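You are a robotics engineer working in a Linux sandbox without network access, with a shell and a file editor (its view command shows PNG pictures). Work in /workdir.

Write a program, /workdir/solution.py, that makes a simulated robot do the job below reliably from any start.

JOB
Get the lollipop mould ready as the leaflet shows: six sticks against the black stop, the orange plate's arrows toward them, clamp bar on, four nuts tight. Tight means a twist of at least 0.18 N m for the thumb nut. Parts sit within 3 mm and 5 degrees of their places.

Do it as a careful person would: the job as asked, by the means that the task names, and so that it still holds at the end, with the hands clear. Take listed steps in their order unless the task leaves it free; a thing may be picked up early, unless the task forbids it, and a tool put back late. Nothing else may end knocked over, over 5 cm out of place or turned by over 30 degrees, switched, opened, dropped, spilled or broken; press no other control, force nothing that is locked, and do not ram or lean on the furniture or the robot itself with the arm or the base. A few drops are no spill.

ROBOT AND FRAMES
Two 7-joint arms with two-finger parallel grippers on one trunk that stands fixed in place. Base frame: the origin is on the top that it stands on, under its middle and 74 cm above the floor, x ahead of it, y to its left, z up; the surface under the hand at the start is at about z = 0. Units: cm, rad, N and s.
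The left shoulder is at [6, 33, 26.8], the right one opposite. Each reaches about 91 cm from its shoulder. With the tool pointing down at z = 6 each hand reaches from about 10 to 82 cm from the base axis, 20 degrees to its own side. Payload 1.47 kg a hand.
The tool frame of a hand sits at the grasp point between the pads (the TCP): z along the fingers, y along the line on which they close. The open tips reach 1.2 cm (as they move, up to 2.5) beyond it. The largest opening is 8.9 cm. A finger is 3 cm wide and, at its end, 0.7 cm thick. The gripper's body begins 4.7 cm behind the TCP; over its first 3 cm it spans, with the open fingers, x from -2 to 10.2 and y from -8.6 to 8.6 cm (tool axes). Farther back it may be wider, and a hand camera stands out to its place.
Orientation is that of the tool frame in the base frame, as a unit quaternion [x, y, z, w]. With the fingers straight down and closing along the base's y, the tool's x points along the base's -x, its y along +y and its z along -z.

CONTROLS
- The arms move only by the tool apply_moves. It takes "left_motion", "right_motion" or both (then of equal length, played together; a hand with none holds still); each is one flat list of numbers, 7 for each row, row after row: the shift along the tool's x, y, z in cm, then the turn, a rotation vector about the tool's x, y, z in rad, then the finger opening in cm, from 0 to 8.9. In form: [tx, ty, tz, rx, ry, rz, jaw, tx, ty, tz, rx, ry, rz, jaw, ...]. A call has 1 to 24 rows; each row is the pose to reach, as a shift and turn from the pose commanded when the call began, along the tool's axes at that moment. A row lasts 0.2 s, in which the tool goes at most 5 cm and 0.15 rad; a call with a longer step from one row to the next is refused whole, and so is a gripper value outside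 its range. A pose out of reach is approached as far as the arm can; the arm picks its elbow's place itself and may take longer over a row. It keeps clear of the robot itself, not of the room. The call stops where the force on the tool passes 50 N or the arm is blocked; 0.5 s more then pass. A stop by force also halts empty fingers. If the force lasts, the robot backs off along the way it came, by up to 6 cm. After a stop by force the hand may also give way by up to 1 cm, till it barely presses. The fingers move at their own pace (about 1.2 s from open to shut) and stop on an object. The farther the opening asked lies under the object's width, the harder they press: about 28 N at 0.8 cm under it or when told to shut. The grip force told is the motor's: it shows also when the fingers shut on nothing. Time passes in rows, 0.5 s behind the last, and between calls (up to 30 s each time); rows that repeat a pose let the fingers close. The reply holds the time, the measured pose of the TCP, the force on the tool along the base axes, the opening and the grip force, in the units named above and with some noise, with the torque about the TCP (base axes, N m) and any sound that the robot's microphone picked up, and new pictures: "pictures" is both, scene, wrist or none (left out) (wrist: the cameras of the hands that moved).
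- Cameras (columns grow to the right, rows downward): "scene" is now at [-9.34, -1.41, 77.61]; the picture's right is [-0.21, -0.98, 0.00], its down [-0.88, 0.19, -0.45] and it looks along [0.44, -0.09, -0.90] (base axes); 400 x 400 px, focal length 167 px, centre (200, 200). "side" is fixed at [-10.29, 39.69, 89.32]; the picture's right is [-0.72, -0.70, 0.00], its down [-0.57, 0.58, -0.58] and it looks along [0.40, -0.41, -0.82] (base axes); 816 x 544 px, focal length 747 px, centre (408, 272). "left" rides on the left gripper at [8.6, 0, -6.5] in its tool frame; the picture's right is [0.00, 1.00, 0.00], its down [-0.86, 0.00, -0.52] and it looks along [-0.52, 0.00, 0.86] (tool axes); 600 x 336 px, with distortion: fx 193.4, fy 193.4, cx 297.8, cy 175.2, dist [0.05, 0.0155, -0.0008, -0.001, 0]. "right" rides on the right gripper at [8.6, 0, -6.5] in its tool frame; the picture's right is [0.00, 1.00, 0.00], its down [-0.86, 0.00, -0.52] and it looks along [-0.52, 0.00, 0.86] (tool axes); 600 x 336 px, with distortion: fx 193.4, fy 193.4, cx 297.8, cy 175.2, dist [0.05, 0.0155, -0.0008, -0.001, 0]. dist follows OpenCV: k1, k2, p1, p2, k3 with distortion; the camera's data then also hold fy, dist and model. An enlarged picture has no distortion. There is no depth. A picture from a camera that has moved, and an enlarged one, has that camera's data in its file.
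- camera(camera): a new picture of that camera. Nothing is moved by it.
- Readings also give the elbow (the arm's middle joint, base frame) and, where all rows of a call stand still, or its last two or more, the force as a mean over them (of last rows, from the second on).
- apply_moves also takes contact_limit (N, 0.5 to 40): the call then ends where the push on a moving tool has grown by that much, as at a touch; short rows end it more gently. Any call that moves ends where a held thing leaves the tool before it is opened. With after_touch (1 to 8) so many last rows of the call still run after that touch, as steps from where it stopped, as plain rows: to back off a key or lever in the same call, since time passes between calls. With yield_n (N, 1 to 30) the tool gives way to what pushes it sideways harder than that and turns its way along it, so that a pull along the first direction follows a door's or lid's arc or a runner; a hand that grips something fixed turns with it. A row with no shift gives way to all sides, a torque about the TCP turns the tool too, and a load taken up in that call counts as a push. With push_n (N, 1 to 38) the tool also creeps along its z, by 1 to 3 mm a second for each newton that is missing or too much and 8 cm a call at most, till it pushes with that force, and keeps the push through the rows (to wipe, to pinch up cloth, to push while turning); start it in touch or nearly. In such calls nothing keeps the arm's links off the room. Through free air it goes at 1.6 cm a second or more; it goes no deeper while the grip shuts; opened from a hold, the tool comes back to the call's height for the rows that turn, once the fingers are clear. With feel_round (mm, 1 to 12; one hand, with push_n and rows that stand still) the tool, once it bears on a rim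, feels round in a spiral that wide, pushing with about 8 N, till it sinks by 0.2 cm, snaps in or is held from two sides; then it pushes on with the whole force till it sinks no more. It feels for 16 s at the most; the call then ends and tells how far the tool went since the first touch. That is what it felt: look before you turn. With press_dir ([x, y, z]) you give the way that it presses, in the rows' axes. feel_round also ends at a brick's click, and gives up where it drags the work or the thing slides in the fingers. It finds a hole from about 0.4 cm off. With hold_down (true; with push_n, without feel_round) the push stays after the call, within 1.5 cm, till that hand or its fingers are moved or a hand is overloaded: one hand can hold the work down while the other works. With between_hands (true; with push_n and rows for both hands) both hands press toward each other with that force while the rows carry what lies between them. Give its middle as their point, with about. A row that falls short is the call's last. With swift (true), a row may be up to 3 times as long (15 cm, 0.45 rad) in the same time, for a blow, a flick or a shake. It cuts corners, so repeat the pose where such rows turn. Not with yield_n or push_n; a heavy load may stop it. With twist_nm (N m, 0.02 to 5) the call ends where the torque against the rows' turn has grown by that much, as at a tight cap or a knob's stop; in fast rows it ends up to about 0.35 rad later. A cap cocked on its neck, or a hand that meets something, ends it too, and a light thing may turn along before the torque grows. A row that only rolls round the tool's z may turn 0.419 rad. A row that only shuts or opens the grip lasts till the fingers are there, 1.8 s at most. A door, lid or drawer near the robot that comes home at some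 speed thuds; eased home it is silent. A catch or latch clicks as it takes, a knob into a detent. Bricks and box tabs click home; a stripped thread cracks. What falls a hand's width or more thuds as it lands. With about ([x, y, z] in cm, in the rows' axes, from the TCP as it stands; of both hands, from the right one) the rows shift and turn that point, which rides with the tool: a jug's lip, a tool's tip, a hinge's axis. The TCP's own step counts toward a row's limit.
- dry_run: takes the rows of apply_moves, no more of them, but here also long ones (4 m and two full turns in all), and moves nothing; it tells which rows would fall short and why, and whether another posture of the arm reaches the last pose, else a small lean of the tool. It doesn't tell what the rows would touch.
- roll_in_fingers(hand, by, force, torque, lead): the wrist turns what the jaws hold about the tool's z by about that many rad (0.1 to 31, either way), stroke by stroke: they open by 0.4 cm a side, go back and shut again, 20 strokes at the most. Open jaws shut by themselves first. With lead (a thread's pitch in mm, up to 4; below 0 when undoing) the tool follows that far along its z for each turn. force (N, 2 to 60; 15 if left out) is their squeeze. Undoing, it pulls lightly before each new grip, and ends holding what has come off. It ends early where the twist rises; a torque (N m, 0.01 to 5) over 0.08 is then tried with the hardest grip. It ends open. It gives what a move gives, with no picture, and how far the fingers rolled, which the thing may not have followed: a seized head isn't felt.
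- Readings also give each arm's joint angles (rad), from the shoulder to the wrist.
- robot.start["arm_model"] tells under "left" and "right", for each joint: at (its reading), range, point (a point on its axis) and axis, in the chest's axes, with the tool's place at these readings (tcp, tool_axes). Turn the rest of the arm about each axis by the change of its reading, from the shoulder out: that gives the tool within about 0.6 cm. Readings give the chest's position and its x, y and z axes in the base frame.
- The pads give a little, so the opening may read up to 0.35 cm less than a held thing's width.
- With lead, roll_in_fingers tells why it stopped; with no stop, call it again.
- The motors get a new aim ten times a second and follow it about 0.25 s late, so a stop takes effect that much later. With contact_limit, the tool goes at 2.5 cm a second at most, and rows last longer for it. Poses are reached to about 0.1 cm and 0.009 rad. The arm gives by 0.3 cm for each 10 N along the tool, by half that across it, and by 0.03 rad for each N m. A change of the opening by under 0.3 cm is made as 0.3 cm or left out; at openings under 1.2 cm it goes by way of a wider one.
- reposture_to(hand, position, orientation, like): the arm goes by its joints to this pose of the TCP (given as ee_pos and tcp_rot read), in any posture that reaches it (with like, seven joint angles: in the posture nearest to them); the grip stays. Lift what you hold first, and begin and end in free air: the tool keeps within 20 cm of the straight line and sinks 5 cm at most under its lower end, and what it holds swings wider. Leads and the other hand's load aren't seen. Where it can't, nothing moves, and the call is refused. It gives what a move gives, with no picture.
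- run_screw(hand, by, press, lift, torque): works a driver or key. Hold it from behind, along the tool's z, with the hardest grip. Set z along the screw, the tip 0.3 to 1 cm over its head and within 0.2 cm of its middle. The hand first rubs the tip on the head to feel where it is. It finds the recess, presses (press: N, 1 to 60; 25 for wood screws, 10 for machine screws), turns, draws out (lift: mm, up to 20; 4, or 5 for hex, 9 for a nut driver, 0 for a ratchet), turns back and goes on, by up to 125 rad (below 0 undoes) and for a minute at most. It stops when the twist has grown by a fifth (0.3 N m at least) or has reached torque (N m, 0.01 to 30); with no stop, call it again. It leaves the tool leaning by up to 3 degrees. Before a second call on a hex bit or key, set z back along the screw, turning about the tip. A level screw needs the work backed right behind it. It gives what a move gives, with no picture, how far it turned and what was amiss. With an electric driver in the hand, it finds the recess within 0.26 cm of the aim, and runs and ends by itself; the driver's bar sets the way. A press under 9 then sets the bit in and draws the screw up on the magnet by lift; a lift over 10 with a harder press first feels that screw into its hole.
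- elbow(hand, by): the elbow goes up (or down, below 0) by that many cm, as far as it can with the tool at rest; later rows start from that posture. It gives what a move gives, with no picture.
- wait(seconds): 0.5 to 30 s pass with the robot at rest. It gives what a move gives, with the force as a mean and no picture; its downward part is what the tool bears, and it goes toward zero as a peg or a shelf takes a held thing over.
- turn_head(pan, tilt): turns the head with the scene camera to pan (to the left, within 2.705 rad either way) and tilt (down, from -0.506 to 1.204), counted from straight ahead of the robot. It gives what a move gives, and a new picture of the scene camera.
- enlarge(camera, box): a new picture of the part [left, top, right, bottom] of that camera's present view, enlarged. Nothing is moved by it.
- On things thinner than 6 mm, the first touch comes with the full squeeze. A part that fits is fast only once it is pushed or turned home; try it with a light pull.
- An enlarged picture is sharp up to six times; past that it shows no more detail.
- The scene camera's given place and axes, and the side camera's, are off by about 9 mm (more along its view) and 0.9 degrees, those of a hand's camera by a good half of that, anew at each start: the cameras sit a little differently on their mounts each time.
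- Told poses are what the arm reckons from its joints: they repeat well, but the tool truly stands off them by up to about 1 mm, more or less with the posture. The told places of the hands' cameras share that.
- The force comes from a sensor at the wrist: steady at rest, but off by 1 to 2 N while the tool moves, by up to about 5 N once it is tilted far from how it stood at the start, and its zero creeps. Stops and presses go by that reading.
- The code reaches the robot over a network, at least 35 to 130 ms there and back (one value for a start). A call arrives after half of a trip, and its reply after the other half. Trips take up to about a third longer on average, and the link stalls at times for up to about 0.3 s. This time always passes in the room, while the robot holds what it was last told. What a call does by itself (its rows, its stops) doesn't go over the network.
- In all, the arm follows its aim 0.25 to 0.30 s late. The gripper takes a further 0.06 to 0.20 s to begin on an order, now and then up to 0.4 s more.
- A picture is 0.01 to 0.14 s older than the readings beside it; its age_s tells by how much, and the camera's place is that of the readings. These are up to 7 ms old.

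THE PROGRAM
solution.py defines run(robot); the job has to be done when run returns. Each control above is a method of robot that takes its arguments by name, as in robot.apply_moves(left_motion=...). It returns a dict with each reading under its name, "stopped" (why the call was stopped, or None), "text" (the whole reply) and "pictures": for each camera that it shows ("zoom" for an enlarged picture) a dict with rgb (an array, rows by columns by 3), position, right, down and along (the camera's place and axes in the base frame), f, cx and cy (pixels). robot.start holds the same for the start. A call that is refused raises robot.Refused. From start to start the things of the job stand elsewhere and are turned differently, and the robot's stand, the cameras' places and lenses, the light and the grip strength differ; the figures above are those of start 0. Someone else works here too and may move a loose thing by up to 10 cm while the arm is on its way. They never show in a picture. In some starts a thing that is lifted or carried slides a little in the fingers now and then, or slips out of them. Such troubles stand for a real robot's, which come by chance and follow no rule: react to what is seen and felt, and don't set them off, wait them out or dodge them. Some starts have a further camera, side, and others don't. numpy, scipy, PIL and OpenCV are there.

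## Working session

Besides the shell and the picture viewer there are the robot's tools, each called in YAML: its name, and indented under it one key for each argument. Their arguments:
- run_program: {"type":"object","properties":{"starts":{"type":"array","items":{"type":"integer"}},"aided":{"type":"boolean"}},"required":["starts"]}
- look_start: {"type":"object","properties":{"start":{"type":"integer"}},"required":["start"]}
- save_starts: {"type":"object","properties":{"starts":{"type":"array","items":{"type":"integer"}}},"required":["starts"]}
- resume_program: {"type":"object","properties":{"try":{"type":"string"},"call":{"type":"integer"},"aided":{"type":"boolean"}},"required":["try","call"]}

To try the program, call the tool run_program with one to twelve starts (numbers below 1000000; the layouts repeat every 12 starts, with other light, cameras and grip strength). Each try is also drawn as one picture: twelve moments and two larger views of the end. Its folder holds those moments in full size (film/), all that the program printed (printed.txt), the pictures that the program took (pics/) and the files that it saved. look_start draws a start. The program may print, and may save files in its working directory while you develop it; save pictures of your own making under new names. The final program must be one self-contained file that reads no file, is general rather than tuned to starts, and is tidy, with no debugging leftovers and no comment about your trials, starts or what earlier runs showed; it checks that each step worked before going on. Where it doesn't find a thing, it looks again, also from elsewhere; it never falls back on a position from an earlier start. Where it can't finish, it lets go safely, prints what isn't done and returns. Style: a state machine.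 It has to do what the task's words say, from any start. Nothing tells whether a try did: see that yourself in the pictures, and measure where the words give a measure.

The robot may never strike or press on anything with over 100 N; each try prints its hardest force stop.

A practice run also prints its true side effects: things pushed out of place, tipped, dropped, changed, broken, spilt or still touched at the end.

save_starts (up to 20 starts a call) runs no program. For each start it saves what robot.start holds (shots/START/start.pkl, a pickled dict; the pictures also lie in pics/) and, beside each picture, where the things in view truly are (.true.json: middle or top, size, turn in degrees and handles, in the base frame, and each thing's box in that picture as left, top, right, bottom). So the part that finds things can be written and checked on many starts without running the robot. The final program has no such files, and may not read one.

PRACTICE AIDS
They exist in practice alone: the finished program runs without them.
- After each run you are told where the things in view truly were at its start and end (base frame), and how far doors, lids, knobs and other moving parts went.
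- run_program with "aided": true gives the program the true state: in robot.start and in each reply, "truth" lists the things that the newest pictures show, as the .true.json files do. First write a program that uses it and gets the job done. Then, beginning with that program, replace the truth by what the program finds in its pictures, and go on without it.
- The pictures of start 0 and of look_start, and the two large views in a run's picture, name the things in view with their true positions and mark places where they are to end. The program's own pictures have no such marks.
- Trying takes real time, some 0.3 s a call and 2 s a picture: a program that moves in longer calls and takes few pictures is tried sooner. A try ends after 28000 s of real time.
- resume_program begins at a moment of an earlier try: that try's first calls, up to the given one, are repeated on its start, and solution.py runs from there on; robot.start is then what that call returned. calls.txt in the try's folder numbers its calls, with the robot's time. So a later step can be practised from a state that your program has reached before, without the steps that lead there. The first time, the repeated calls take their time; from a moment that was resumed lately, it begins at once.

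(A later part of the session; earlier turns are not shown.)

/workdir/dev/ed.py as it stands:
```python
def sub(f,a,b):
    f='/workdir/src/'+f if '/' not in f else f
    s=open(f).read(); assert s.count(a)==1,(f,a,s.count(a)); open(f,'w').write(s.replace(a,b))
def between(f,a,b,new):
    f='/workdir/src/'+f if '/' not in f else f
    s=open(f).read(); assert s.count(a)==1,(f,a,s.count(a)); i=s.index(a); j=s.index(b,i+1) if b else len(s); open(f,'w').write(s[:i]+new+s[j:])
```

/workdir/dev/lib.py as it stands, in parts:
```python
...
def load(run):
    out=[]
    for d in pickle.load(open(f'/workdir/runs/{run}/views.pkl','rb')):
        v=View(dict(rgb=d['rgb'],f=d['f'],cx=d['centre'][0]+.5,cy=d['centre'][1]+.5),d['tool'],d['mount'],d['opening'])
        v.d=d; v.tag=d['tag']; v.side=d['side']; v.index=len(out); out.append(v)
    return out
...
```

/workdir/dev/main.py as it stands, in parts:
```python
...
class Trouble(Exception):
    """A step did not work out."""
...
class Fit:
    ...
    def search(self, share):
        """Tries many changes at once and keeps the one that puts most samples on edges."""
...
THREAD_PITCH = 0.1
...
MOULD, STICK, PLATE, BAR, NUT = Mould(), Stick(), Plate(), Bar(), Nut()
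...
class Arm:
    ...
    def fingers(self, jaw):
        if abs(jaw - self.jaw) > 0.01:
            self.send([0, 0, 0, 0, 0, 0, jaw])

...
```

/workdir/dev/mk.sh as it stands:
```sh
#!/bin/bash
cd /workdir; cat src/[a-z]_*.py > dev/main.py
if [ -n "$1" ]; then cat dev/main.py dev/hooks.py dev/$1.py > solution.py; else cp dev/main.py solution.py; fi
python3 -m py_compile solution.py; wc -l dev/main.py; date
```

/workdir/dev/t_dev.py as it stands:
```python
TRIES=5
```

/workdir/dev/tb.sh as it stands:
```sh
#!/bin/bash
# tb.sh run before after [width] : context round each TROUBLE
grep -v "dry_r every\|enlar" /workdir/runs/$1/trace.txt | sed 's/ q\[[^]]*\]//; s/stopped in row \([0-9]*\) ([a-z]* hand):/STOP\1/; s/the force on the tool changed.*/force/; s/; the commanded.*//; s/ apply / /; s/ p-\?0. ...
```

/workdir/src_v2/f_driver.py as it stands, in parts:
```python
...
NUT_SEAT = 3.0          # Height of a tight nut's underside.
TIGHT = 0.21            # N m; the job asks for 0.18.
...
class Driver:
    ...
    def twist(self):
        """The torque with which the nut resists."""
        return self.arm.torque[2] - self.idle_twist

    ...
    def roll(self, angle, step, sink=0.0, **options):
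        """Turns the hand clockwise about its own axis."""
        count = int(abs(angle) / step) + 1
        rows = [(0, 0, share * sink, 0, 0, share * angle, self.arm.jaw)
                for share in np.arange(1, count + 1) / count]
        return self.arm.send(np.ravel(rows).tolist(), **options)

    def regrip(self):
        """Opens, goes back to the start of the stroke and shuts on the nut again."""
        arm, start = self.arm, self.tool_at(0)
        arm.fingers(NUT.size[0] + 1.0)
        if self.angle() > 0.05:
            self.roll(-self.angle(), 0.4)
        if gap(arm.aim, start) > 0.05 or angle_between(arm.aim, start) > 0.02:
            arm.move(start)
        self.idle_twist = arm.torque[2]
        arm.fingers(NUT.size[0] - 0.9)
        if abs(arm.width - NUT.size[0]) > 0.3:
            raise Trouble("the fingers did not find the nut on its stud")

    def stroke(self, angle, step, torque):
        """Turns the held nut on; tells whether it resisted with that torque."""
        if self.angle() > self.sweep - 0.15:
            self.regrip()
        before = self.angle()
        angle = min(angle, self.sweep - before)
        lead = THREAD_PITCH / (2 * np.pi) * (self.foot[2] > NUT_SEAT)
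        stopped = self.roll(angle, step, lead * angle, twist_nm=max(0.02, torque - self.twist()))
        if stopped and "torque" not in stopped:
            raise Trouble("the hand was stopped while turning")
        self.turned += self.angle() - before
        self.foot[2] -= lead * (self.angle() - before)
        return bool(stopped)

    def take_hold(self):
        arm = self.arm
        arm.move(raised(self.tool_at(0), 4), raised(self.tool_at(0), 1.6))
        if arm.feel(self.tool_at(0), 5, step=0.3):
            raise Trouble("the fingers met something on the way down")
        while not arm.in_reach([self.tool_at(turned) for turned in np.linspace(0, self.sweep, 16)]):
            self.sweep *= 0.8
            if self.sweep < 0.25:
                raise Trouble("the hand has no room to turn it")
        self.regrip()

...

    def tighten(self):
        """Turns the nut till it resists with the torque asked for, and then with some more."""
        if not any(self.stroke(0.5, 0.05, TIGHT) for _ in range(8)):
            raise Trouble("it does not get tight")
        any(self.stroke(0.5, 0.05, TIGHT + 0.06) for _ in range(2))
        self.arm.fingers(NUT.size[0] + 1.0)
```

resume_program:
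  try: "017_start28"
  call: 423
  aided: true

```text
start 28: the program ran to its end; ended at 634 s after 57 calls; force stops 0; side effects: none; picture: runs/021_start28/film.png
truly, at the start (base frame, cm): lollipop mould base middle [19.2, -13.4, 2.0], turned -92.0 degrees; lollipop stick middle [33.6, 25.3, 1.9], turned -79.0 degrees; lollipop stick middle [34.3, 21.8, 1.9], turned -79.0 degrees; lollipop stick middle [35.0, 18.2, 1.9], turned -79.0 degrees; lollipop stick middle [35.7, 14.7, 1.9], turned -79.0 degrees; lollipop stick middle [36.3, 11.2, 1.9], turned -79.0 degrees; lollipop stick middle [37.0, 7.6, 1.9], turned -79.0 degrees; mould top plate middle [30.7, -51.8, 1.9], turned -102.0 degrees; clamp bar middle [22.9, -50.2, 1.8], turned -102.0 degrees; thumb nut middle [17.9, 25.0, 0.8], turned -103.0 degrees; thumb nut middle [14.8, 12.9, 0.8], turned -93.0 degrees; thumb nut middle [20.2, 14.3, 0.8], turned -62.0 degrees; thumb nut middle [36.0, -6.7, 0.8], turned -59.0 degrees; stick rest middle [35.3, 16.4, 1.1], turned -79.0 degrees; mould leaflet middle [55.5, -14.9, 13.3], turned -88.0 degrees; cocoa butter tub middle [63.5, 18.5, 4.8], turned -90.0 degrees
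truly, at the end (base frame, cm): lollipop mould base middle [20.6, -12.2, 2.0], turned -82.0 degrees; lollipop stick middle [18.3, -2.4, 2.0], turned -82.0 degrees; lollipop stick middle [21.0, -22.3, 2.0], turned -82.0 degrees; lollipop stick middle [18.7, -6.4, 2.0], turned -82.0 degrees; lollipop stick middle [19.3, -10.4, 2.0], turned -81.0 degrees; lollipop stick middle [20.0, -14.3, 2.0], turned -82.0 degrees; lollipop stick middle [20.4, -18.3, 2.0], turned -82.0 degrees; mould top plate middle [24.4, -11.7, 2.5], turned -82.0 degrees; clamp bar middle [16.6, -12.7, 2.6], turned 98.0 degrees; thumb nut middle [17.9, 25.0, 0.8], turned -103.0 degrees; thumb nut middle [14.8, 12.9, 0.8], turned -93.0 degrees; thumb nut middle [20.2, 14.3, 0.8], turned -62.0 degrees; thumb nut middle [22.4, 1.3, 3.7], turned -87.0 degrees; stick rest middle [35.3, 16.7, 1.1], turned -79.0 degrees; plate rest middle [26.8, -51.0, 0.7], turned -102.0 degrees; milk powder tub middle [63.5, -67.0, 4.8], turned -90.0 degrees
open hand -170 nut -72.0 T -0.01 w 3.45 g 0.1 t 573.5 | 
shut hand -170 nut -72.0 T 0.00 w 2.55 g 23.5 t 575.1 | 
slow hand 159 nut -82.0 T 0.14 w 2.60 g 23.4 t 578.1 | 
slow hand 127 nut -83.0 T 0.15 w 2.60 g 24.0 t 581.2 | 
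slow hand 96 nut -83.0 T 0.12 w 2.60 g 24.2 t 584.1 | 
slow hand 64 nut -83.0 T 0.10 w 2.60 g 23.8 t 587.1 | 
open hand -170 nut -83.0 T 0.00 w 3.47 g 0.2 t 590.3 | 
shut hand -170 nut -83.0 T -0.04 w 2.60 g 24.6 t 591.7 | 
mid hand 127 nut -84.0 T 0.16 w 2.60 g 24.7 t 594.1 | 
mid hand 64 nut -84.0 T 0.09 w 2.60 g 25.3 t 596.4 | 
open hand -170 nut -84.0 T -0.01 w 3.47 g 0.0 t 599.5 | 
shut hand -170 nut -84.0 T -0.04 w 2.60 g 24.5 t 600.8 | 
fast hand 64 nut -84.0 T 0.11 w 2.60 g 25.0 t 602.8 | 
open hand -170 nut -84.0 T -0.01 w 3.47 g 0.1 t 606.0 | 
shut hand -170 nut -84.0 T -0.02 w 2.60 g 25.4 t 607.3 | 
fast hand 64 nut -85.0 T 0.11 w 2.60 g 24.7 t 609.3 | 
open hand -170 nut -85.0 T -0.01 w 3.47 g 0.0 t 612.5 | 
shut hand -170 nut -85.0 T 0.01 w 2.60 g 27.6 t 614.1 | 
fast0 hand 64 nut -85.0 T 0.13 w 2.60 g 27.5 t 616.0 | 
open hand -170 nut -85.0 T 0.00 w 3.47 g 0.1 t 619.2 | 
shut hand -170 nut -85.0 T 0.07 w 2.55 g 27.7 t 620.8 | 
slow0 hand 127 nut -86.0 T 0.19 w 2.60 g 27.6 t 626.0 | 
slow0 hand 64 nut -87.0 T 0.18 w 2.60 g 27.8 t 631.1 | 
open hand 87 nut -87.0 T 0.00 w 3.47 g 0.1 t 633.4 | 
shut hand 87 nut -87.0 T 0.00 w 3.47 g 0.0 t 634.3 |
```

```bash
cd /workdir/dev && python3 - <<'EOF'
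from ed import *
sub('f_driver.py','arm.fingers(NUT.size[0] - 0.9)','arm.fingers(0)')
between('f_driver.py','    def stroke(self','    def take_hold','''    def stroke(self, angle, step, torque=None):
        """Turns the held nut on; given a torque, it ends and tells if the nut resists with that."""
        if self.angle() > self.sweep - 0.15:
            self.regrip()
        before = self.angle()
        angle = min(angle, self.sweep - before)
        lead = THREAD_PITCH / (2 * np.pi) * (self.foot[2] > NUT_SEAT)
        limit = {"twist_nm": max(0.02, torque - self.twist())} if torque else {}
        stopped = self.roll(angle, step, lead * angle, **limit)
        if stopped and "torque" not in stopped:
            raise Trouble("the hand was stopped while turning")
        self.turned += self.angle() - before
        self.foot[2] -= lead * (self.angle() - before)
        return bool(stopped)

''')
between('f_driver.py','    def tighten(self',None,'''    def tighten(self):
        """Turns the nut till it resists with the torque asked for, then on till the pads slip."""
        if not any(self.stroke(0.5, 0.05, TIGHT) for _ in range(8)):
            raise Trouble("it does not get tight")
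        enough = self.turned + 1.4
        while self.turned < enough:
            self.stroke(0.8, 0.05)
        self.arm.fingers(NUT.size[0] + 1.0)
''')
EOF
cd .. && dev/mk.sh t_dev && (time python3 dev/mock.py 0 2>&1 | tail -3)
```

```text
1619 dev/main.py
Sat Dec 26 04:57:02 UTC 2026
The mould is ready.
0 sim 792 cpu 8 {'r': 31, 'a': 397, 'short': 0} sL sL sL sL sL sL oR cR0.5 nL [L4.9] nL [L3.0] nL [L4.9] nL-0.3 [L4.9]
real	0m8.224s
user	0m8.307s
sys	0m0.080s
```

```bash
cd /workdir/dev && python3 - <<'EOF'
from ed import *
sub('f_driver.py','''        if stopped and "torque" not in stopped:
            raise Trouble("the hand was stopped while turning")
        self.turned += self.angle() - before
        self.foot[2] -= lead * (self.angle() - before)
''','''        gained = self.angle() - before
        if "torque" not in (stopped or "") and (stopped or gained < angle / 3):
            raise Trouble("the hand was stopped while turning")
        self.turned += gained
        self.foot[2] -= lead * gained
''')
EOF
cd .. && echo "TRIES=7" > dev/t_dev.py && dev/mk.sh t_dev && python3 dev/mock.py 3 2>&1 | tail -2
```

```text
1620 dev/main.py
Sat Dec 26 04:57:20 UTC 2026
The mould is ready.
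3 sim 803 cpu 8 {'r': 35, 'a': 408, 'short': 0} room -4.2->0.9 [3.  2.5] 0.24 sL sL sL sL sL sL oR cR nL [L4.9] nL [L3.3] nL-0.3 [L4.9] nL-0.3 [L3.8]
```

run_program:
  starts: [25,26,29,30,32,33,35,43]
  aided: true

```text
start 25: the program ran to its end; ended at 976 s after 668 calls; force stops 0; side effects: none; picture: runs/022_start25/film.png
truly, at the start (base frame, cm): lollipop mould base middle [18.7, -3.6, 2.0], turned -100.0 degrees; lollipop stick middle [34.6, 24.9, 1.9], turned -89.0 degrees; lollipop stick middle [34.7, 21.3, 1.9], turned -89.0 degrees; lollipop stick middle [34.7, 17.7, 1.9], turned -89.0 degrees; lollipop stick middle [34.8, 14.1, 1.9], turned -89.0 degrees; lollipop stick middle [34.8, 10.5, 1.9], turned -89.0 degrees; lollipop stick middle [34.9, 6.9, 1.9], turned -89.0 degrees; mould top plate middle [29.8, -41.0, 1.9], turned -108.0 degrees; clamp bar middle [22.2, -38.5, 1.8], turned -108.0 degrees; thumb nut middle [14.8, 25.9, 0.8], turned -57.0 degrees; thumb nut middle [29.8, 30.9, 0.8], turned -88.0 degrees; thumb nut middle [25.6, 24.6, 0.8], turned -109.0 degrees; thumb nut middle [23.6, 16.7, 0.8], turned -103.0 degrees; mould leaflet middle [60.7, -4.7, 13.3], turned -85.0 degrees; stick rest middle [34.8, 15.9, 1.1], turned -89.0 degrees; cocoa butter tub middle [63.5, 28.5, 4.8], turned -90.0 degrees
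truly, at the end (base frame, cm): lollipop mould base middle [18.6, -3.5, 2.0], turned -100.0 degrees; lollipop stick middle [19.3, 6.5, 2.0], turned -100.0 degrees; lollipop stick middle [18.6, 2.6, 2.0], turned -100.0 degrees; lollipop stick middle [17.9, -1.3, 2.0], turned -100.0 degrees; lollipop stick middle [17.2, -5.3, 2.0], turned -100.0 degrees; lollipop stick middle [16.5, -9.2, 2.0], turned -100.0 degrees; lollipop stick middle [15.8, -13.2, 2.0], turned -100.0 degrees; mould top plate middle [22.3, -4.1, 2.5], turned -100.0 degrees; clamp bar middle [14.6, -2.9, 2.6], turned 80.0 degrees; thumb nut middle [16.9, 10.1, 3.7], turned -68.0 degrees; thumb nut middle [12.3, -15.7, 3.7], turned -172.0 degrees; thumb nut middle [19.9, -17.1, 3.7], turned 170.0 degrees; thumb nut middle [24.6, 8.7, 3.7], turned -127.0 degrees; milk powder tub middle [63.5, -57.0, 4.8], turned -90.0 degrees; plate rest middle [26.0, -39.7, 0.7], turned -108.0 degrees; sprinkles tub middle [63.5, 47.0, 4.8], turned -90.0 degrees
The mould is ready.
sim 976s real 1302s

start 26: the program ran to its end; ended at 1043 s after 719 calls; force stops 0; side effects: none; picture: runs/022_start26/film.png
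truly, at the start (base frame, cm): lollipop mould base middle [20.2, -4.6, 2.0], turned -99.0 degrees; lollipop stick middle [33.5, 34.6, 1.9], turned -66.0 degrees; lollipop stick middle [35.0, 31.3, 1.9], turned -66.0 degrees; lollipop stick middle [36.4, 27.9, 1.9], turned -66.0 degrees; lollipop stick middle [37.8, 24.6, 1.9], turned -66.0 degrees; lollipop stick middle [39.3, 21.3, 1.9], turned -66.0 degrees; lollipop stick middle [40.7, 18.0, 1.9], turned -66.0 degrees; mould top plate middle [26.8, -40.6, 1.9], turned -96.0 degrees; clamp bar middle [18.8, -39.8, 1.8], turned -96.0 degrees; thumb nut middle [22.5, 35.5, 0.8], turned -94.0 degrees; thumb nut middle [25.0, 26.0, 0.8], turned -106.0 degrees; thumb nut middle [15.7, 15.8, 0.8], turned -50.0 degrees; thumb nut middle [26.0, 17.5, 0.8], turned -89.0 degrees; mould leaflet middle [60.3, -3.2, 13.3], turned -95.0 degrees; sprinkles tub middle [63.5, 47.0, 4.8], turned -90.0 degrees; stick rest middle [37.1, 26.2, 1.1], turned -66.0 degrees
truly, at the end (base frame, cm): lollipop mould base middle [20.2, -4.6, 2.0], turned -98.0 degrees; lollipop stick middle [19.4, -2.5, 2.0], turned -98.0 degrees; lollipop stick middle [20.0, 1.5, 2.0], turned -98.0 degrees; lollipop stick middle [20.6, 5.4, 2.0], turned -98.0 degrees; lollipop stick middle [17.8, -14.3, 2.0], turned -98.0 degrees; lollipop stick middle [18.4, -10.4, 2.0], turned -98.0 degrees; lollipop stick middle [18.9, -6.4, 2.0], turned -98.0 degrees; mould top plate middle [23.9, -5.1, 2.5], turned -98.0 degrees; clamp bar middle [16.2, -4.1, 2.6], turned 82.0 degrees; thumb nut middle [22.0, -18.1, 3.7], turned -177.0 degrees; thumb nut middle [14.3, -17.0, 3.7], turned 139.0 degrees; thumb nut middle [18.0, 9.0, 3.7], turned -137.0 degrees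; thumb nut middle [25.7, 7.8, 3.7], turned -111.0 degrees; milk powder tub middle [63.5, -57.0, 4.8], turned -90.0 degrees; plate rest middle [22.8, -40.2, 0.7], turned -96.0 degrees; sprinkles tub middle [63.5, 47.0, 4.8], turned -90.0 degrees
The mould is ready.
sim 1043s real 1457s

start 29: the program ran to its end; ended at 998 s after 694 calls; force stops 0; side effects: none; picture: runs/022_start29/film.png
truly, at the start (base frame, cm): lollipop mould base middle [15.8, -3.9, 2.0], turned -85.0 degrees; lollipop stick middle [32.7, 27.2, 1.9], turned -95.0 degrees; lollipop stick middle [32.3, 23.6, 1.9], turned -95.0 degrees; lollipop stick middle [32.0, 20.0, 1.9], turned -95.0 degrees; lollipop stick middle [31.7, 16.4, 1.9], turned -95.0 degrees; lollipop stick middle [31.4, 12.9, 1.9], turned -95.0 degrees; lollipop stick middle [31.1, 9.3, 1.9], turned -95.0 degrees; mould top plate middle [30.1, -38.1, 1.9], turned -79.0 degrees; clamp bar middle [22.2, -39.6, 1.8], turned -79.0 degrees; thumb nut middle [29.3, 33.9, 0.8], turned -98.0 degrees; thumb nut middle [6.6, 14.8, 0.8], turned -87.0 degrees; thumb nut middle [12.5, 15.6, 0.8], turned -117.0 degrees; thumb nut middle [21.8, 18.6, 0.8], turned -94.0 degrees; sprinkles tub middle [58.5, 47.0, 4.8], turned -90.0 degrees; mould leaflet middle [51.9, -6.2, 13.3], turned -87.0 degrees; cocoa butter tub middle [58.5, 28.5, 4.8], turned -90.0 degrees
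truly, at the end (base frame, cm): lollipop mould base middle [15.8, -4.0, 2.0], turned -85.0 degrees; lollipop stick middle [13.8, 5.9, 2.0], turned 96.0 degrees; lollipop stick middle [15.8, -14.0, 2.0], turned -85.0 degrees; lollipop stick middle [15.3, -10.1, 2.0], turned -84.0 degrees; lollipop stick middle [14.9, -6.0, 2.0], turned -84.0 degrees; lollipop stick middle [14.5, -2.0, 2.0], turned -84.0 degrees; lollipop stick middle [14.2, 1.9, 2.0], turned -85.0 degrees; mould top plate middle [19.5, -3.6, 2.5], turned -85.0 degrees; clamp bar middle [11.7, -4.3, 2.6], turned 95.0 degrees; thumb nut middle [18.3, 9.4, 3.7], turned -152.0 degrees; thumb nut middle [20.7, -16.7, 3.7], turned -125.0 degrees; thumb nut middle [10.5, 8.7, 3.7], turned 175.0 degrees; thumb nut middle [12.9, -17.4, 3.7], turned -148.0 degrees; milk powder tub middle [58.5, -57.0, 4.8], turned -90.0 degrees; sprinkles tub middle [58.5, 47.0, 4.8], turned -90.0 degrees; plate rest middle [26.2, -38.9, 0.7], turned -79.0 degrees
The mould is ready.
sim 998s real 1348s

start 30: the program ran to its end; ended at 958 s after 644 calls; force stops 0; side effects: none; picture: runs/022_start30/film.png
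truly, at the start (base frame, cm): lollipop mould base middle [26.2, -8.7, 2.0], turned -85.0 degrees; lollipop stick middle [33.5, 28.1, 1.9], turned -90.0 degrees; lollipop stick middle [33.5, 24.5, 1.9], turned -90.0 degrees; lollipop stick middle [33.5, 20.9, 1.9], turned -90.0 degrees; lollipop stick middle [33.5, 17.3, 1.9], turned -90.0 degrees; lollipop stick middle [33.5, 13.7, 1.9], turned -90.0 degrees; lollipop stick middle [33.5, 10.1, 1.9], turned -90.0 degrees; mould top plate middle [27.4, -41.4, 1.9], turned -85.0 degrees; clamp bar middle [19.4, -42.1, 1.8], turned -85.0 degrees; thumb nut middle [13.0, 24.0, 0.8], turned -103.0 degrees; thumb nut middle [14.6, 17.3, 0.8], turned -93.0 degrees; thumb nut middle [14.6, 11.6, 0.8], turned -82.0 degrees; thumb nut middle [25.2, 12.9, 0.8], turned -116.0 degrees; sprinkles tub middle [63.5, 42.0, 4.8], turned -90.0 degrees; mould leaflet middle [55.1, -9.4, 13.3], turned -74.0 degrees; cocoa butter tub middle [63.5, 23.5, 4.8], turned -90.0 degrees
truly, at the end (base frame, cm): lollipop mould base middle [26.1, -8.7, 2.0], turned -85.0 degrees; lollipop stick middle [24.1, 1.2, 2.0], turned -84.0 degrees; lollipop stick middle [25.9, -18.7, 2.0], turned -84.0 degrees; lollipop stick middle [25.6, -14.8, 2.0], turned -84.0 degrees; lollipop stick middle [25.2, -10.8, 2.0], turned -85.0 degrees; lollipop stick middle [24.8, -6.8, 2.0], turned -85.0 degrees; lollipop stick middle [24.5, -2.8, 2.0], turned -85.0 degrees; mould top plate middle [29.9, -8.3, 2.5], turned -85.0 degrees; clamp bar middle [22.0, -9.1, 2.6], turned -85.0 degrees; thumb nut middle [20.8, 4.0, 3.7], turned -98.0 degrees; thumb nut middle [31.0, -21.4, 3.7], turned -163.0 degrees; thumb nut middle [23.2, -22.1, 3.7], turned -88.0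 degrees; thumb nut middle [28.6, 4.7, 3.7], turned -124.0 degrees; milk powder tub middle [63.5, -62.0, 4.8], turned -90.0 degrees; blue plug middle [25.7, 88.5, 0.6], turned -90.0 degrees; plate rest middle [23.4, -41.8, 0.7], turned -85.0 degrees
The mould is ready.
sim 958s real 1219s

start 32: the program ran to its end; ended at 948 s after 640 calls; force stops 0; side effects: none; picture: runs/022_start32/film.png
truly, at the start (base frame, cm): lollipop mould base middle [25.6, -6.0, 2.0], turned -100.0 degrees; lollipop stick middle [32.8, 32.1, 1.9], turned -85.0 degrees; lollipop stick middle [33.1, 28.5, 1.9], turned -85.0 degrees; lollipop stick middle [33.4, 24.9, 1.9], turned -85.0 degrees; lollipop stick middle [33.8, 21.3, 1.9], turned -85.0 degrees; lollipop stick middle [34.1, 17.7, 1.9], turned -85.0 degrees; lollipop stick middle [34.4, 14.1, 1.9], turned -85.0 degrees; mould top plate middle [34.1, -41.4, 1.9], turned -103.0 degrees; clamp bar middle [26.3, -39.5, 1.8], turned -103.0 degrees; thumb nut middle [12.7, 24.6, 0.8], turned -109.0 degrees; thumb nut middle [21.2, 29.1, 0.8], turned -104.0 degrees; thumb nut middle [12.7, 13.5, 0.8], turned -100.0 degrees; thumb nut middle [24.7, 15.7, 0.8], turned -99.0 degrees; mould leaflet middle [52.1, -2.5, 13.3], turned -92.0 degrees; sprinkles tub middle [63.5, 47.0, 4.8], turned -90.0 degrees; stick rest middle [33.6, 23.0, 1.1], turned -85.0 degrees
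truly, at the end (base frame, cm): lollipop mould base middle [25.5, -6.0, 2.0], turned -100.0 degrees; lollipop stick middle [26.1, 4.0, 2.0], turned -100.0 degrees; lollipop stick middle [25.4, 0.0, 2.0], turned -100.0 degrees; lollipop stick middle [22.7, -15.7, 2.0], turned -100.0 degrees; lollipop stick middle [23.3, -11.8, 2.0], turned -100.0 degrees; lollipop stick middle [24.0, -7.9, 2.0], turned -100.0 degrees; lollipop stick middle [24.8, -3.8, 2.0], turned -100.0 degrees; mould top plate middle [29.1, -6.7, 2.5], turned -100.0 degrees; clamp bar middle [21.4, -5.4, 2.6], turned -100.0 degrees; thumb nut middle [23.7, 7.6, 3.7], turned -88.0 degrees; thumb nut middle [26.8, -19.6, 3.7], turned -139.0 degrees; thumb nut middle [19.1, -18.2, 3.7], turned -124.0 degrees; thumb nut middle [31.4, 6.2, 3.7], turned -168.0 degrees; milk powder tub middle [63.5, -57.0, 4.8], turned -90.0 degrees; plate rest middle [30.2, -40.5, 0.7], turned -103.0 degrees; sprinkles tub middle [63.5, 47.0, 4.8], turned -90.0 degrees
The mould is ready.
sim 948s real 1248s

start 33: the program ran to its end; ended at 996 s after 683 calls; force stops 0; side effects: none; picture: runs/022_start33/film.png
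truly, at the start (base frame, cm): lollipop mould base middle [23.3, -8.5, 2.0], turned -82.0 degrees; lollipop stick middle [38.3, 22.6, 1.9], turned -62.0 degrees; lollipop stick middle [40.0, 19.4, 1.9], turned -62.0 degrees; lollipop stick middle [41.7, 16.3, 1.9], turned -62.0 degrees; lollipop stick middle [43.4, 13.1, 1.9], turned -62.0 degrees; lollipop stick middle [45.0, 9.9, 1.9], turned -62.0 degrees; lollipop stick middle [46.7, 6.7, 1.9], turned -62.0 degrees; mould top plate middle [28.1, -45.3, 1.9], turned -67.0 degrees; clamp bar middle [20.7, -48.5, 1.8], turned -67.0 degrees; thumb nut middle [20.9, 28.6, 0.8], turned -85.0 degrees; thumb nut middle [24.5, 18.0, 0.8], turned -94.0 degrees; thumb nut middle [17.5, 16.0, 0.8], turned -62.0 degrees; thumb nut middle [24.8, 10.4, 0.8], turned -84.0 degrees; stick rest middle [42.5, 14.6, 1.1], turned -62.0 degrees; mould leaflet middle [65.5, -8.5, 13.3], turned -96.0 degrees; cocoa butter tub middle [68.5, 23.5, 4.8], turned -90.0 degrees
truly, at the end (base frame, cm): lollipop mould base middle [23.4, -8.5, 2.0], turned -82.0 degrees; lollipop stick middle [23.6, -18.5, 2.0], turned -82.0 degrees; lollipop stick middle [23.1, -14.6, 2.0], turned -82.0 degrees; lollipop stick middle [22.5, -10.6, 2.0], turned -82.0 degrees; lollipop stick middle [22.0, -6.7, 2.0], turned -82.0 degrees; lollipop stick middle [21.5, -2.6, 2.0], turned -83.0 degrees; lollipop stick middle [21.0, 1.3, 2.0], turned -82.0 degrees; mould top plate middle [27.1, -7.9, 2.5], turned -82.0 degrees; clamp bar middle [19.3, -9.0, 2.6], turned -82.0 degrees; thumb nut middle [17.6, 4.0, 3.7], turned -121.0 degrees; thumb nut middle [21.0, -22.0, 3.7], turned -130.0 degrees; thumb nut middle [28.8, -21.0, 3.7], turned -126.0 degrees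; thumb nut middle [25.3, 5.0, 3.7], turned -118.0 degrees; plate rest middle [24.4, -46.9, 0.7], turned -67.0 degrees; blue plug middle [30.7, 88.5, 0.6], turned -90.0 degrees; milk powder tub middle [68.5, -62.0, 4.8], turned -90.0 degrees
stick 3: it does not sit right
The mould is ready.
sim 996s real 1253s

start 35: the program ran to its end; ended at 994 s after 677 calls; force stops 0; side effects: none; picture: runs/022_start35/film.png
truly, at the start (base frame, cm): lollipop mould base middle [25.6, -10.1, 2.0], turned -81.0 degrees; lollipop stick middle [42.0, 15.6, 1.9], turned -78.0 degrees; lollipop stick middle [42.7, 12.1, 1.9], turned -78.0 degrees; lollipop stick middle [43.4, 8.6, 1.9], turned -78.0 degrees; lollipop stick middle [44.2, 5.1, 1.9], turned -78.0 degrees; lollipop stick middle [44.9, 1.5, 1.9], turned -78.0 degrees; lollipop stick middle [45.7, -2.0, 1.9], turned -78.0 degrees; mould top plate middle [43.1, -44.7, 1.9], turned -111.0 degrees; clamp bar middle [35.6, -41.9, 1.8], turned -111.0 degrees; thumb nut middle [16.9, 29.6, 0.8], turned -85.0 degrees; thumb nut middle [35.9, 22.2, 0.8], turned -52.0 degrees; thumb nut middle [24.7, 13.5, 0.8], turned -102.0 degrees; thumb nut middle [33.1, 10.7, 0.8], turned -89.0 degrees; stick rest middle [43.8, 6.8, 1.1], turned -78.0 degrees; mould leaflet middle [63.9, -6.9, 13.3], turned -89.0 degrees; cocoa butter tub middle [68.5, 23.5, 4.8], turned -90.0 degrees
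truly, at the end (base frame, cm): lollipop mould base middle [25.5, -10.1, 2.0], turned -80.0 degrees; lollipop stick middle [24.8, -12.3, 2.0], turned -80.0 degrees; lollipop stick middle [25.5, -16.2, 2.0], turned -80.0 degrees; lollipop stick middle [26.2, -20.2, 2.0], turned -80.0 degrees; lollipop stick middle [24.1, -8.4, 2.0], turned -80.0 degrees; lollipop stick middle [23.4, -4.4, 2.0], turned -81.0 degrees; lollipop stick middle [22.8, -0.5, 2.0], turned -80.0 degrees; mould top plate middle [29.2, -9.5, 2.5], turned -80.0 degrees; clamp bar middle [21.5, -10.9, 2.6], turned -80.0 degrees; thumb nut middle [19.3, 2.1, 3.7], turned -104.0 degrees; thumb nut middle [31.4, -22.4, 3.7], turned -125.0 degrees; thumb nut middle [23.7, -23.7, 3.7], turned -179.0 degrees; thumb nut middle [26.9, 3.4, 3.7], turned -132.0 degrees; plate rest middle [39.3, -43.3, 0.7], turned -111.0 degrees; blue plug middle [30.6, 88.5, 0.6], turned -90.0 degrees; milk powder tub middle [68.5, -62.0, 4.8], turned -90.0 degrees
The mould is ready.
sim 994s real 1327s

start 43: the program ran to its end; ended at 1007 s after 698 calls; force stops 0; side effects: none; picture: runs/022_start43/film.png
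truly, at the start (base frame, cm): lollipop mould base middle [25.3, -9.9, 2.0], turned -83.0 degrees; lollipop stick middle [37.6, 29.6, 1.9], turned -82.0 degrees; lollipop stick middle [38.1, 26.1, 1.9], turned -82.0 degrees; lollipop stick middle [38.6, 22.5, 1.9], turned -82.0 degrees; lollipop stick middle [39.1, 18.9, 1.9], turned -82.0 degrees; lollipop stick middle [39.6, 15.4, 1.9], turned -82.0 degrees; lollipop stick middle [40.2, 11.8, 1.9], turned -82.0 degrees; mould top plate middle [28.8, -45.8, 1.9], turned -66.0 degrees; clamp bar middle [21.5, -49.0, 1.8], turned -66.0 degrees; thumb nut middle [21.2, 32.1, 0.8], turned -63.0 degrees; thumb nut middle [23.3, 23.8, 0.8], turned -66.0 degrees; thumb nut middle [20.3, 14.7, 0.8], turned -99.0 degrees; thumb nut middle [22.0, 9.7, 0.8], turned -69.0 degrees; stick rest middle [38.9, 20.6, 1.1], turned -82.0 degrees; mould leaflet middle [61.8, -10.2, 13.3], turned -93.0 degrees; sprinkles tub middle [68.5, 42.0, 4.8], turned -90.0 degrees
truly, at the end (base frame, cm): lollipop mould base middle [25.5, -9.9, 2.0], turned -82.0 degrees; lollipop stick middle [23.0, -0.2, 2.0], turned -82.0 degrees; lollipop stick middle [23.5, -4.1, 2.0], turned -82.0 degrees; lollipop stick middle [24.1, -8.0, 2.0], turned -82.0 degrees; lollipop stick middle [24.7, -12.0, 2.0], turned -82.0 degrees; lollipop stick middle [25.3, -15.9, 2.0], turned -82.0 degrees; lollipop stick middle [25.9, -19.9, 2.0], turned -82.0 degrees; mould top plate middle [29.2, -9.3, 2.5], turned -82.0 degrees; clamp bar middle [21.5, -10.4, 2.6], turned -82.0 degrees; thumb nut middle [19.6, 2.5, 3.7], turned -111.0 degrees; thumb nut middle [30.9, -22.4, 3.7], turned -154.0 degrees; thumb nut middle [27.3, 3.6, 3.7], turned -99.0 degrees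; thumb nut middle [23.2, -23.4, 3.7], turned -119.0 degrees; plate rest middle [25.1, -47.4, 0.7], turned -66.0 degrees; blue plug middle [30.7, 88.5, 0.6], turned -90.0 degrees; milk powder tub middle [68.5, -62.0, 4.8], turned -90.0 degrees
The mould is ready.
sim 1006s real 1255s
```

View /workdir/runs/022_start33/film.png

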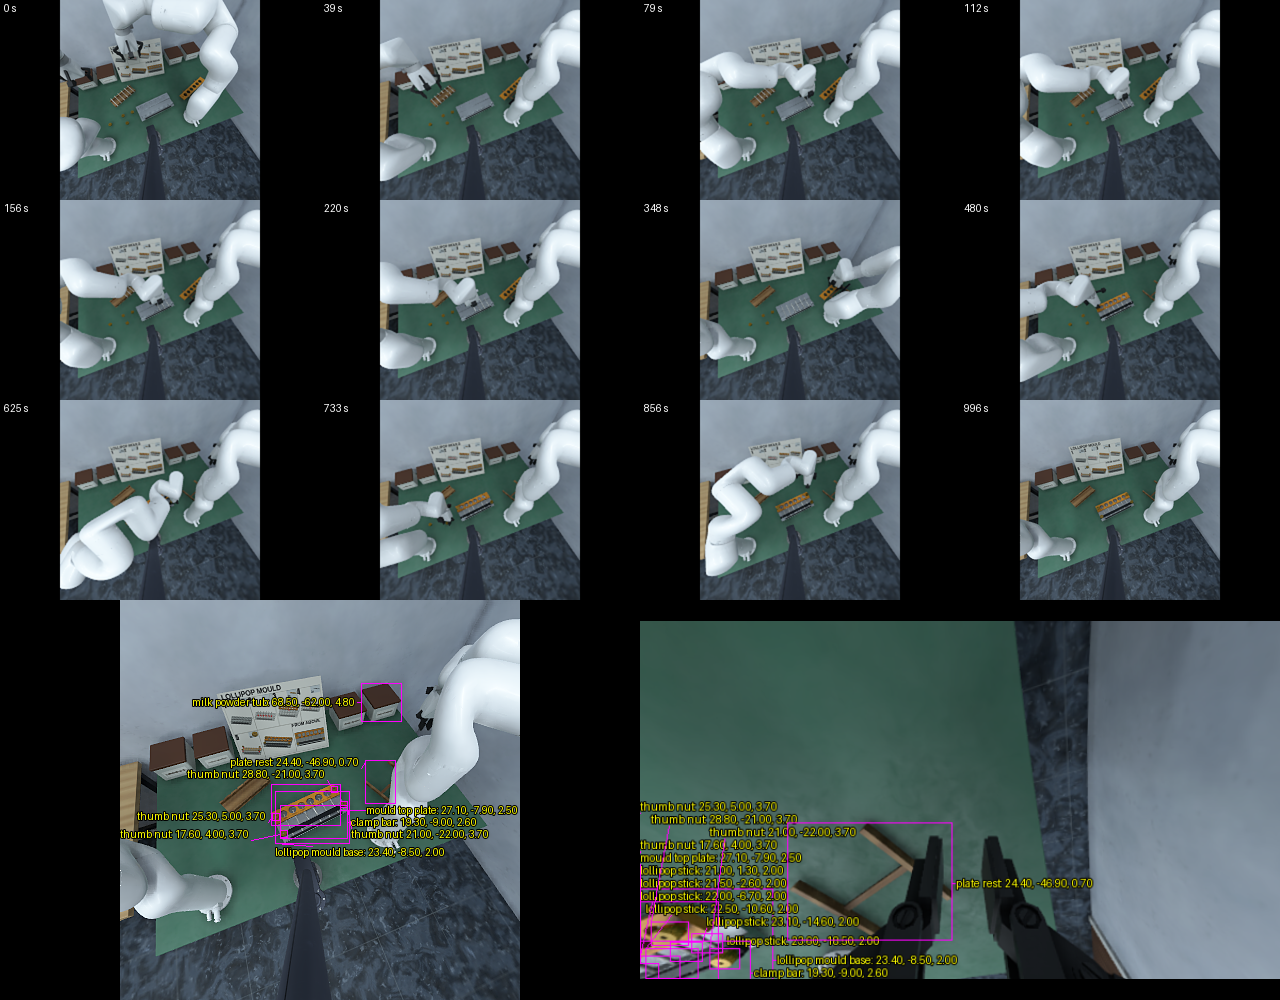

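```bash
cd /workdir && dev/tb.sh 022_start33 26 30 160; grep -c TROUBLE runs/022_*/trace.txt
```

```text
   # true ([0.04, 0.01, -0.16], -62.0)
== stick 3:pick t=123 call=99
100 125.1 L3 [41.61,16.4,8.59] y-151.9 l0.02 w1.99 g0.1 F[0.2,0.0,-0.4] 
101 128.9 L16 [41.59,16.37,4.08] y-151.9 l0.02 w1.99 g0.0 F[0.2,0.1,-0.1] 
102 130.3 L1 [41.58,16.37,4.07] y-151.9 l0.02 w0.47 g26.2 F[0.3,0.1,0.0] 
103 131.9 L4 [41.6,16.38,5.53] y-151.9 l0.02 w0.47 g26.3 F[0.4,0.2,-0.5] 
104 132.7 L1 [41.57,16.43,8.61] y-151.8 l0.02 w0.47 g26.4 F[0.3,0.1,-0.5] 
== stick 3:carry t=133 call=104
106 135.2 L9 [22.6,-10.72,8.58] y-171.9 l0.00 w0.47 g26.5 F[0.6,0.2,0.0] 
== stick 3:measure_grip t=135 call=106
   # fit stick [22] sup 0.98 [22.61, -10.71, 6.6] y98.2 p-0.000 r0.002 d [-0.2, 0.2, 0.0, 0.0, -0.0, 1.2]
   # part in tool [-0.02, 0.02, 2.01] y89.9 true ([-0.03, -0.0, 2.11], -81.0)
== stick 3:track_mould t=136 call=108
   # fit assembly [23] sup 0.89 [23.12, -8.52, 0.04] y7.6 p0.003 r0.001 d [0.3, -0.1, -0.3, 2.7, -1.1, -0.0]
   # grip [-0.02, 0.02, 2.01] true ([-0.03, -0.0, 2.11], -81.0)
== stick 3:lay t=136 call=109
110 137.9 L2 [22.81,-10.62,5.31] y-172.4 l0.00 w0.47 g26.1 F[0.5,-0.2,-0.3] 
111 140.0 L8 [22.87,-10.62,4.19] y-172.4 l0.00 w0.47 g26.3 F[0.4,0.1,-0.1] STOP7 force
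112 140.8 L1 [22.87,-10.63,4.31] y-172.4 l0.00 w0.47 g26.3 F[0.3,-0.1,-0.1] 
113 142.0 L14 [22.83,-10.68,4.3] y-172.4 l0.00 w0.47 g26.0 F[0.4,0.1,0.1] STOP3 force
114 143.0 L1 [22.84,-10.67,4.29] y-172.4 l0.00 w1.41 g0.0 F[0.5,-0.2,-0.2] 
115 144.0 L2 [22.85,-10.65,11.98] y-172.3 l-0.00 w1.41 g0.1 F[0.2,0.0,-0.4] 
== stick 3:inspect t=144 call=115
== stick 3:check_place t=144 call=115
118 146.2 L2 [23.54,-15.54,12.01] y-172.3 l0.00 w1.41 g0.0 F[0.5,-0.1,-0.1] 
   # fit stick [24, 25] sup 0.77 [22.76, -10.6, 1.96] y97.5 d [-0.1, -2.8, -0.4, -0.0, -0.0, -2.2]
   # TROUBLE check_place it does not sit right
   # TROUBLE inspect it does not sit right
== stick 3:recover t=147 call=120
== stick 3:find t=147 call=120
== stick 3:approach t=147 call=120
121 149.1 L1 [23.53,-15.54,12.01] y-172.3 l0.00 w1.99 g0.2 F[0.4,0.0,-0.2] 
123 150.2 L2 [22.77,-10.62,12.04] y-172.3 l0.00 w1.99 g0.0 F[0.2,0.4,0.2] 
127 152.7 L2 [23.45,-15.6,12.04] y-172.3 l0.00 w1.99 g0.1 F[0.7,-0.3,-0.1] 
   # fit stick [26, 27] sup 0.74 [22.78, -10.6, 1.98] y97.7 d [-0.1, -0.2, 0.2, -0.0, -0.0, 3.0]
   # true ([0.0, -0.02, 0.02], -82.0)
== stick 3:pick t=154 call=129
130 155.6 L3 [22.34,-10.67,8.62] y-172.4 l0.00 w1.99 g0.0 F[0.7,-0.2,-0.3] 
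131 159.4 L16 [22.39,-10.66,4.0] y-172.4 l0.00 w1.99 g0.0 F[0.3,-0.1,0.0] 
132 160.8 L1 [22.39,-10.66,3.99] y-172.4 l0.00 w0.47 g25.8 F[0.3,0.0,0.0] 
133 162.2 L4 [22.36,-10.65,5.5] y-172.4 l0.00 w0.47 g26.6 F[0.6,-0.1,-0.5] 
134 163.1 L1 [22.38,-10.61,8.56] y-172.4 l0.00 w0.47 g26.4 F[0.4,0.0,-0.5] 
== stick 3:carry t=163 call=134
136 164.0 L1 [22.06,-10.67,8.56] y-172.4 l0.00 w0.47 g26.8 F[0.3,-0.3,0.0] 
== stick 3:measure_grip t=164 call=136
   # fit stick [28] sup 0.93 [22.47, -10.62, 6.55] y97.7 p-0.000 r0.002 d [-0.2, 0.1, -0.0, 0.0, 0.0, 2.2]
   # part in tool [0.38, 0.02, 2.01] y89.9 true ([0.41, -0.0, 1.96], -82.0)
== stick 3:track_mould t=165 call=138
   # fit assembly [29] sup 0.90 [23.09, -8.51, 0.03] y7.6 p0.004 r0.001 d [-0.2, 0.2, -0.1, 4.2, -0.8, -1.2]
   # grip [0.38, 0.02, 2.01] true ([0.41, -0.0, 1.96], -82.0)
== stick 3:lay t=165 call=139
140 166.6 L2 [22.78,-10.55,5.38] y-172.3 l-0.00 w0.47 g26.0 F[0.6,0.2,0.1] 
141 168.9 L8 [22.87,-10.56,3.99] y-172.4 l-0.00 w0.47 g26.3 F[0.3,0.2,0.6] STOP8 force
142 169.7 L1 [22.86,-10.55,4.07] y-172.4 l-0.00 w0.47 g26.3 F[0.4,0.1,-0.3] 
143 173.6 L22 [22.06,-10.7,4.04] y-172.4 l-0.00 w0.47 g26.8 F[1.2,0.4,-0.4] STOP16 force
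144 174.9 L1 [22.06,-10.69,4.03] y-172.4 l-0.00 w1.41 g0.1 F[0.6,0.2,-0.5] 
145 175.8 L2 [22.02,-10.71,11.96] y-172.4 l0.00 w1.41 g0.2 F[0.4,-0.1,-0.5] 
== stick 3:inspect t=176 call=145
runs/022_start25/trace.txt:0
runs/022_start26/trace.txt:0
runs/022_start29/trace.txt:0
runs/022_start30/trace.txt:0
runs/022_start32/trace.txt:0
runs/022_start33/trace.txt:2
runs/022_start35/trace.txt:0
runs/022_start43/trace.txt:0
```

```bash
cd /workdir && cat > dev/endstate.py <<'EOF'
import sys,pickle,numpy as np
for r in sys.argv[1:]:
    V=pickle.load(open(r+'/views.pkl','rb'))
    last={}
    out=[]
    for v in V[::-1]:
        T=v['truth']
        if not T: continue
        m=[t for t in T if 'mould base' in t['name']]
        st=[t for t in T if 'lollipop stick' in t['name']]
        if m and len(st)==6:
            m=m[0]; a=np.radians(m['yaw']+90); R=np.array([[np.cos(a),np.sin(a)],[-np.sin(a),np.cos(a)]])
            P=sorted([(*(R@(np.array(t['centre'])-m['centre'])[:2]),t['centre'][2]) for t in st],key=lambda p:p[1])
            print(r[-8:],v['tag'],'X',np.round([p[0] for p in P],2),'Y',np.round([p[1] for p in P],2),'z',[p[2] for p in P]); break
EOF
python3 dev/endstate.py runs/022_*; grep -h -A3 "lay t=" runs/022_*/trace.txt | grep -c STOP; for r in runs/022_*; do grep -A5 "lay t=" $r/trace.txt | grep -o "L[0-9]* .*stopped in row [0-9]*" | awk '{printf "%s/%s ", $NF, substr($1,2)}'; echo; done
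```

```text
_start25 nut 4:check_place X [-1.07 -1.08 -1.07 -1.07 -1.06 -1.05] Y [-10.04  -5.98  -2.02   2.05   6.01   9.97] z [2.0, 2.0, 2.0, 2.0, 2.0, 2.0]
_start26 nut 4:check_place X [-1.03 -0.98 -1.04 -1.08 -1.05 -1.  ] Y [-9.94 -5.99 -1.96  1.97  6.01  9.96] z [2.0, 2.0, 2.0, 2.0, 2.0, 2.0]
_start29 nut 4:check_place X [-0.87 -1.03 -1.07 -1.12 -1.08 -1.13] Y [-9.96 -6.03 -1.91  2.11  6.02 10.04] z [2.0, 2.0, 2.0, 2.0, 2.0, 2.0]
_start30 nut 4:check_place X [-1.07 -1.03 -1.08 -1.13 -1.08 -1.13] Y [-9.94 -6.03 -2.01  2.01  6.02 10.04] z [2.0, 2.0, 2.0, 2.0, 2.0, 2.0]
_start32 nut 4:check_place X [-1.07 -1.16 -1.15 -1.07 -1.14 -1.15] Y [-10.04  -6.09  -2.13   2.05   5.89   9.95] z [2.0, 2.0, 2.0, 2.0, 2.0, 2.0]
_start33 nut 4:check_place X [-1.19 -1.15 -1.18 -1.14 -1.06 -1.01] Y [-9.93 -6.   -1.95  1.98  6.11 10.04] z [2.0, 2.0, 2.0, 2.0, 2.0, 2.0]
_start35 nut 4:check_place X [-1.06 -1.06 -1.07 -1.08 -1.08 -0.99] Y [-10.07  -6.01  -2.05   1.92   5.98   9.92] z [2.0, 2.0, 2.0, 2.0, 2.0, 2.0]
_start43 nut 4:check_place X [-1.   -1.03 -1.08 -1.12 -1.17 -1.13] Y [-9.96 -5.91 -1.97  2.08  6.02  9.95] z [2.0, 2.0, 2.0, 2.0, 2.0, 2.0]
0
8/8 9/14 8/8 9/14 8/8 8/14 8/8 9/14 9/9 8/14 8/8 9/14 
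8/8 7/14 8/8 8/14 8/8 9/14 9/9 9/14 9/9 9/14 8/8 9/14 
8/8 4/13 9/9 9/13 8/8 6/14 8/8 8/14 9/9 7/14 9/9 6/13 
8/8 8/14 8/8 10/14 8/8 9/14 9/9 9/14 9/9 8/14 8/8 8/13 
8/8 9/14 9/9 7/14 8/8 9/14 8/8 9/14 9/9 8/13 8/8 7/14 
9/9 8/14 9/9 8/14 7/8 3/14 8/8 16/22 9/9 7/13 8/8 9/13 8/8 7/14 
8/8 8/13 8/8 7/14 8/8 8/14 8/8 9/14 8/8 7/15 8/8 8/14 
8/8 8/14 8/8 8/14 8/8 8/14 8/8 8/14 8/8 7/14 8/8 9/14 
```

```bash
cd /workdir && python3 - <<'EOF'
import re,glob,numpy as np,collections
D=collections.defaultdict(list)
for r in sorted(glob.glob('runs/022_*')):
    tag=''
    for l in open(r+'/trace.txt'):
        if l.startswith('=='): tag=l.split(':')[1].split()[0]; step=l[3:].split(':')[0]
        m=re.search(r'# fit (.*?) \[[\d, ]+\] sup ([\d.]+).* d (\[.*\])',l)
        if m: D[tag,m[1]].append((r[-2:],step,float(m[2]),np.array(eval(m[3]))))
np.set_printoptions(precision=1,suppress=True,linewidth=200)
for k,v in D.items():
    d=np.array([x[3] for x in v]); s=np.array([x[2] for x in v])
    print(k,len(v),'sup %.2f %.2f'%(s.min(),np.median(s)),'mean',d.mean(0),'sd',d.std(0),'max',np.abs(d).max(0))
for k,v in D.items():
    if k[0] in('measure_grip','approach','track_mould'):
        for x in v:
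            if np.abs(x[3][:3]).max()>(8 if k[0]=='approach' else 2): print(k,x)
EOF
```

```text
('approach', 'stick') 49 sup 0.74 0.95 mean [ 0.3  0.6  0.1  1.2  0.  -3.5] sd [ 1.4  0.9  2.5 13.9  0.  13.5] max [ 7.3  3.   8.1 77.   0.  69.8]
('measure_grip', 'stick') 49 sup 0.61 0.84 mean [0.  0.  0.  0.  0.  0.2] sd [0.1 0.3 0.  0.  0.  2.6] max [0.4 0.8 0.  0.  0.  6.5]
('track_mould', 'mould') 8 sup 0.87 0.91 mean [-0.2 -0.1  0.1 -0.3  1.3  0. ] sd [0.4 0.2 0.2 1.6 1.1 1.4] max [0.9 0.4 0.5 3.1 3.2 2.7]
('check_place', 'stick') 49 sup 0.71 0.79 mean [-0.   0.1 -0.5 -0.8  0.   0.3] sd [0.4 0.6 0.6 3.2 0.  3.4] max [ 0.8  2.8  1.8 12.9  0.   7.8]
('track_mould', 'assembly') 105 sup 0.73 0.86 mean [-0.  -0.  -0.  -0.   0.5  0.3] sd [0.6 0.5 0.4 1.6 1.1 2.7] max [2.1 2.4 1.5 4.7 3.3 9. ]
('approach', 'orange plate') 8 sup 0.89 0.95 mean [ 0.2 -0.6 -0.5  0.   0.   1.3] sd [0.5 1.3 0.4 0.  0.  2.1] max [1.2 3.7 0.9 0.  0.  5.2]
('measure_grip', 'orange plate') 16 sup 0.89 0.96 mean [ 0.  -0.2 -0.4  0.   0.   0.1] sd [0.1 0.3 1.1 0.1 0.  2.1] max [0.3 0.8 4.7 0.5 0.  5.5]
('check_place', 'orange plate') 8 sup 0.96 0.97 mean [ 0.2  0.2 -0.1  1.  -1.4  0.1] sd [0.3 0.3 0.6 2.6 3.8 1.6] max [ 0.9  0.6  0.9  8.  11.5  2.7]
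('approach', 'clamp bar') 8 sup 0.75 0.85 mean [  0.3   0.3   0.4  -3.1 -51.1   0.9] sd [  0.7   0.4   0.8  11.4 103.4   1.9] max [  1.8   1.2   1.6  32.5 311.1   5.1]
('measure_grip', 'clamp bar') 16 sup 0.80 0.93 mean [ 0. -0.  0.  0.  0. -0.] sd [0.1 0.5 0.  0.  0.  1.8] max [0.3 1.8 0.  0.  0.  4.5]
('check_place', 'clamp bar') 8 sup 0.82 0.87 mean [-0.2 -0.6 -0.9  5.1 13.3 -0.7] sd [ 0.5  0.9  0.7  6.9 52.2  1.9] max [  1.    1.7   1.8  18.5 102.2   3.9]
('approach', 'nut') 32 sup 0.75 0.98 mean [-0.1  0.1 -0.3  1.6 -0.6  0. ] sd [0.7 0.5 1.1 5.4 3.7 0. ] max [ 2.1  1.1  2.7 21.4 18.6  0. ]
('measure_grip', 'nut') 32 sup 0.85 0.96 mean [ 0.1 -0.2  0.1 -0.4  0.   0. ] sd [0.2 0.4 0.2 2.7 0.  0. ] max [ 0.4  0.9  0.7 14.6  0.   0. ]
('check_place', 'nut') 64 sup 0.60 0.89 mean [-0.2  0.2 -0.  -1.7  1.8  0. ] sd [ 0.5  0.6  0.5  7.4 11.3  0. ] max [ 1.4  2.   1.2 47.9 71.5  0. ]
('approach', 'stick') ('35', 'stick 5', 0.96, array([  7.3,   3. ,   8.1,  50.8,  -0. , -66. ]))
('track_mould', 'assembly') ('29', 'nut 4', 0.85, array([-2.1, -0. ,  0.3, -1.7, -0.5, -5.4]))
('track_mould', 'assembly') ('35', 'orange plate', 0.82, array([ 0.8, -2.4,  0.2,  1.5,  1.5,  0.7]))
('measure_grip', 'orange plate') ('26', 'orange plate', 0.97, array([-0. , -0.1, -4.7,  0.5, -0. , -4.7]))
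```

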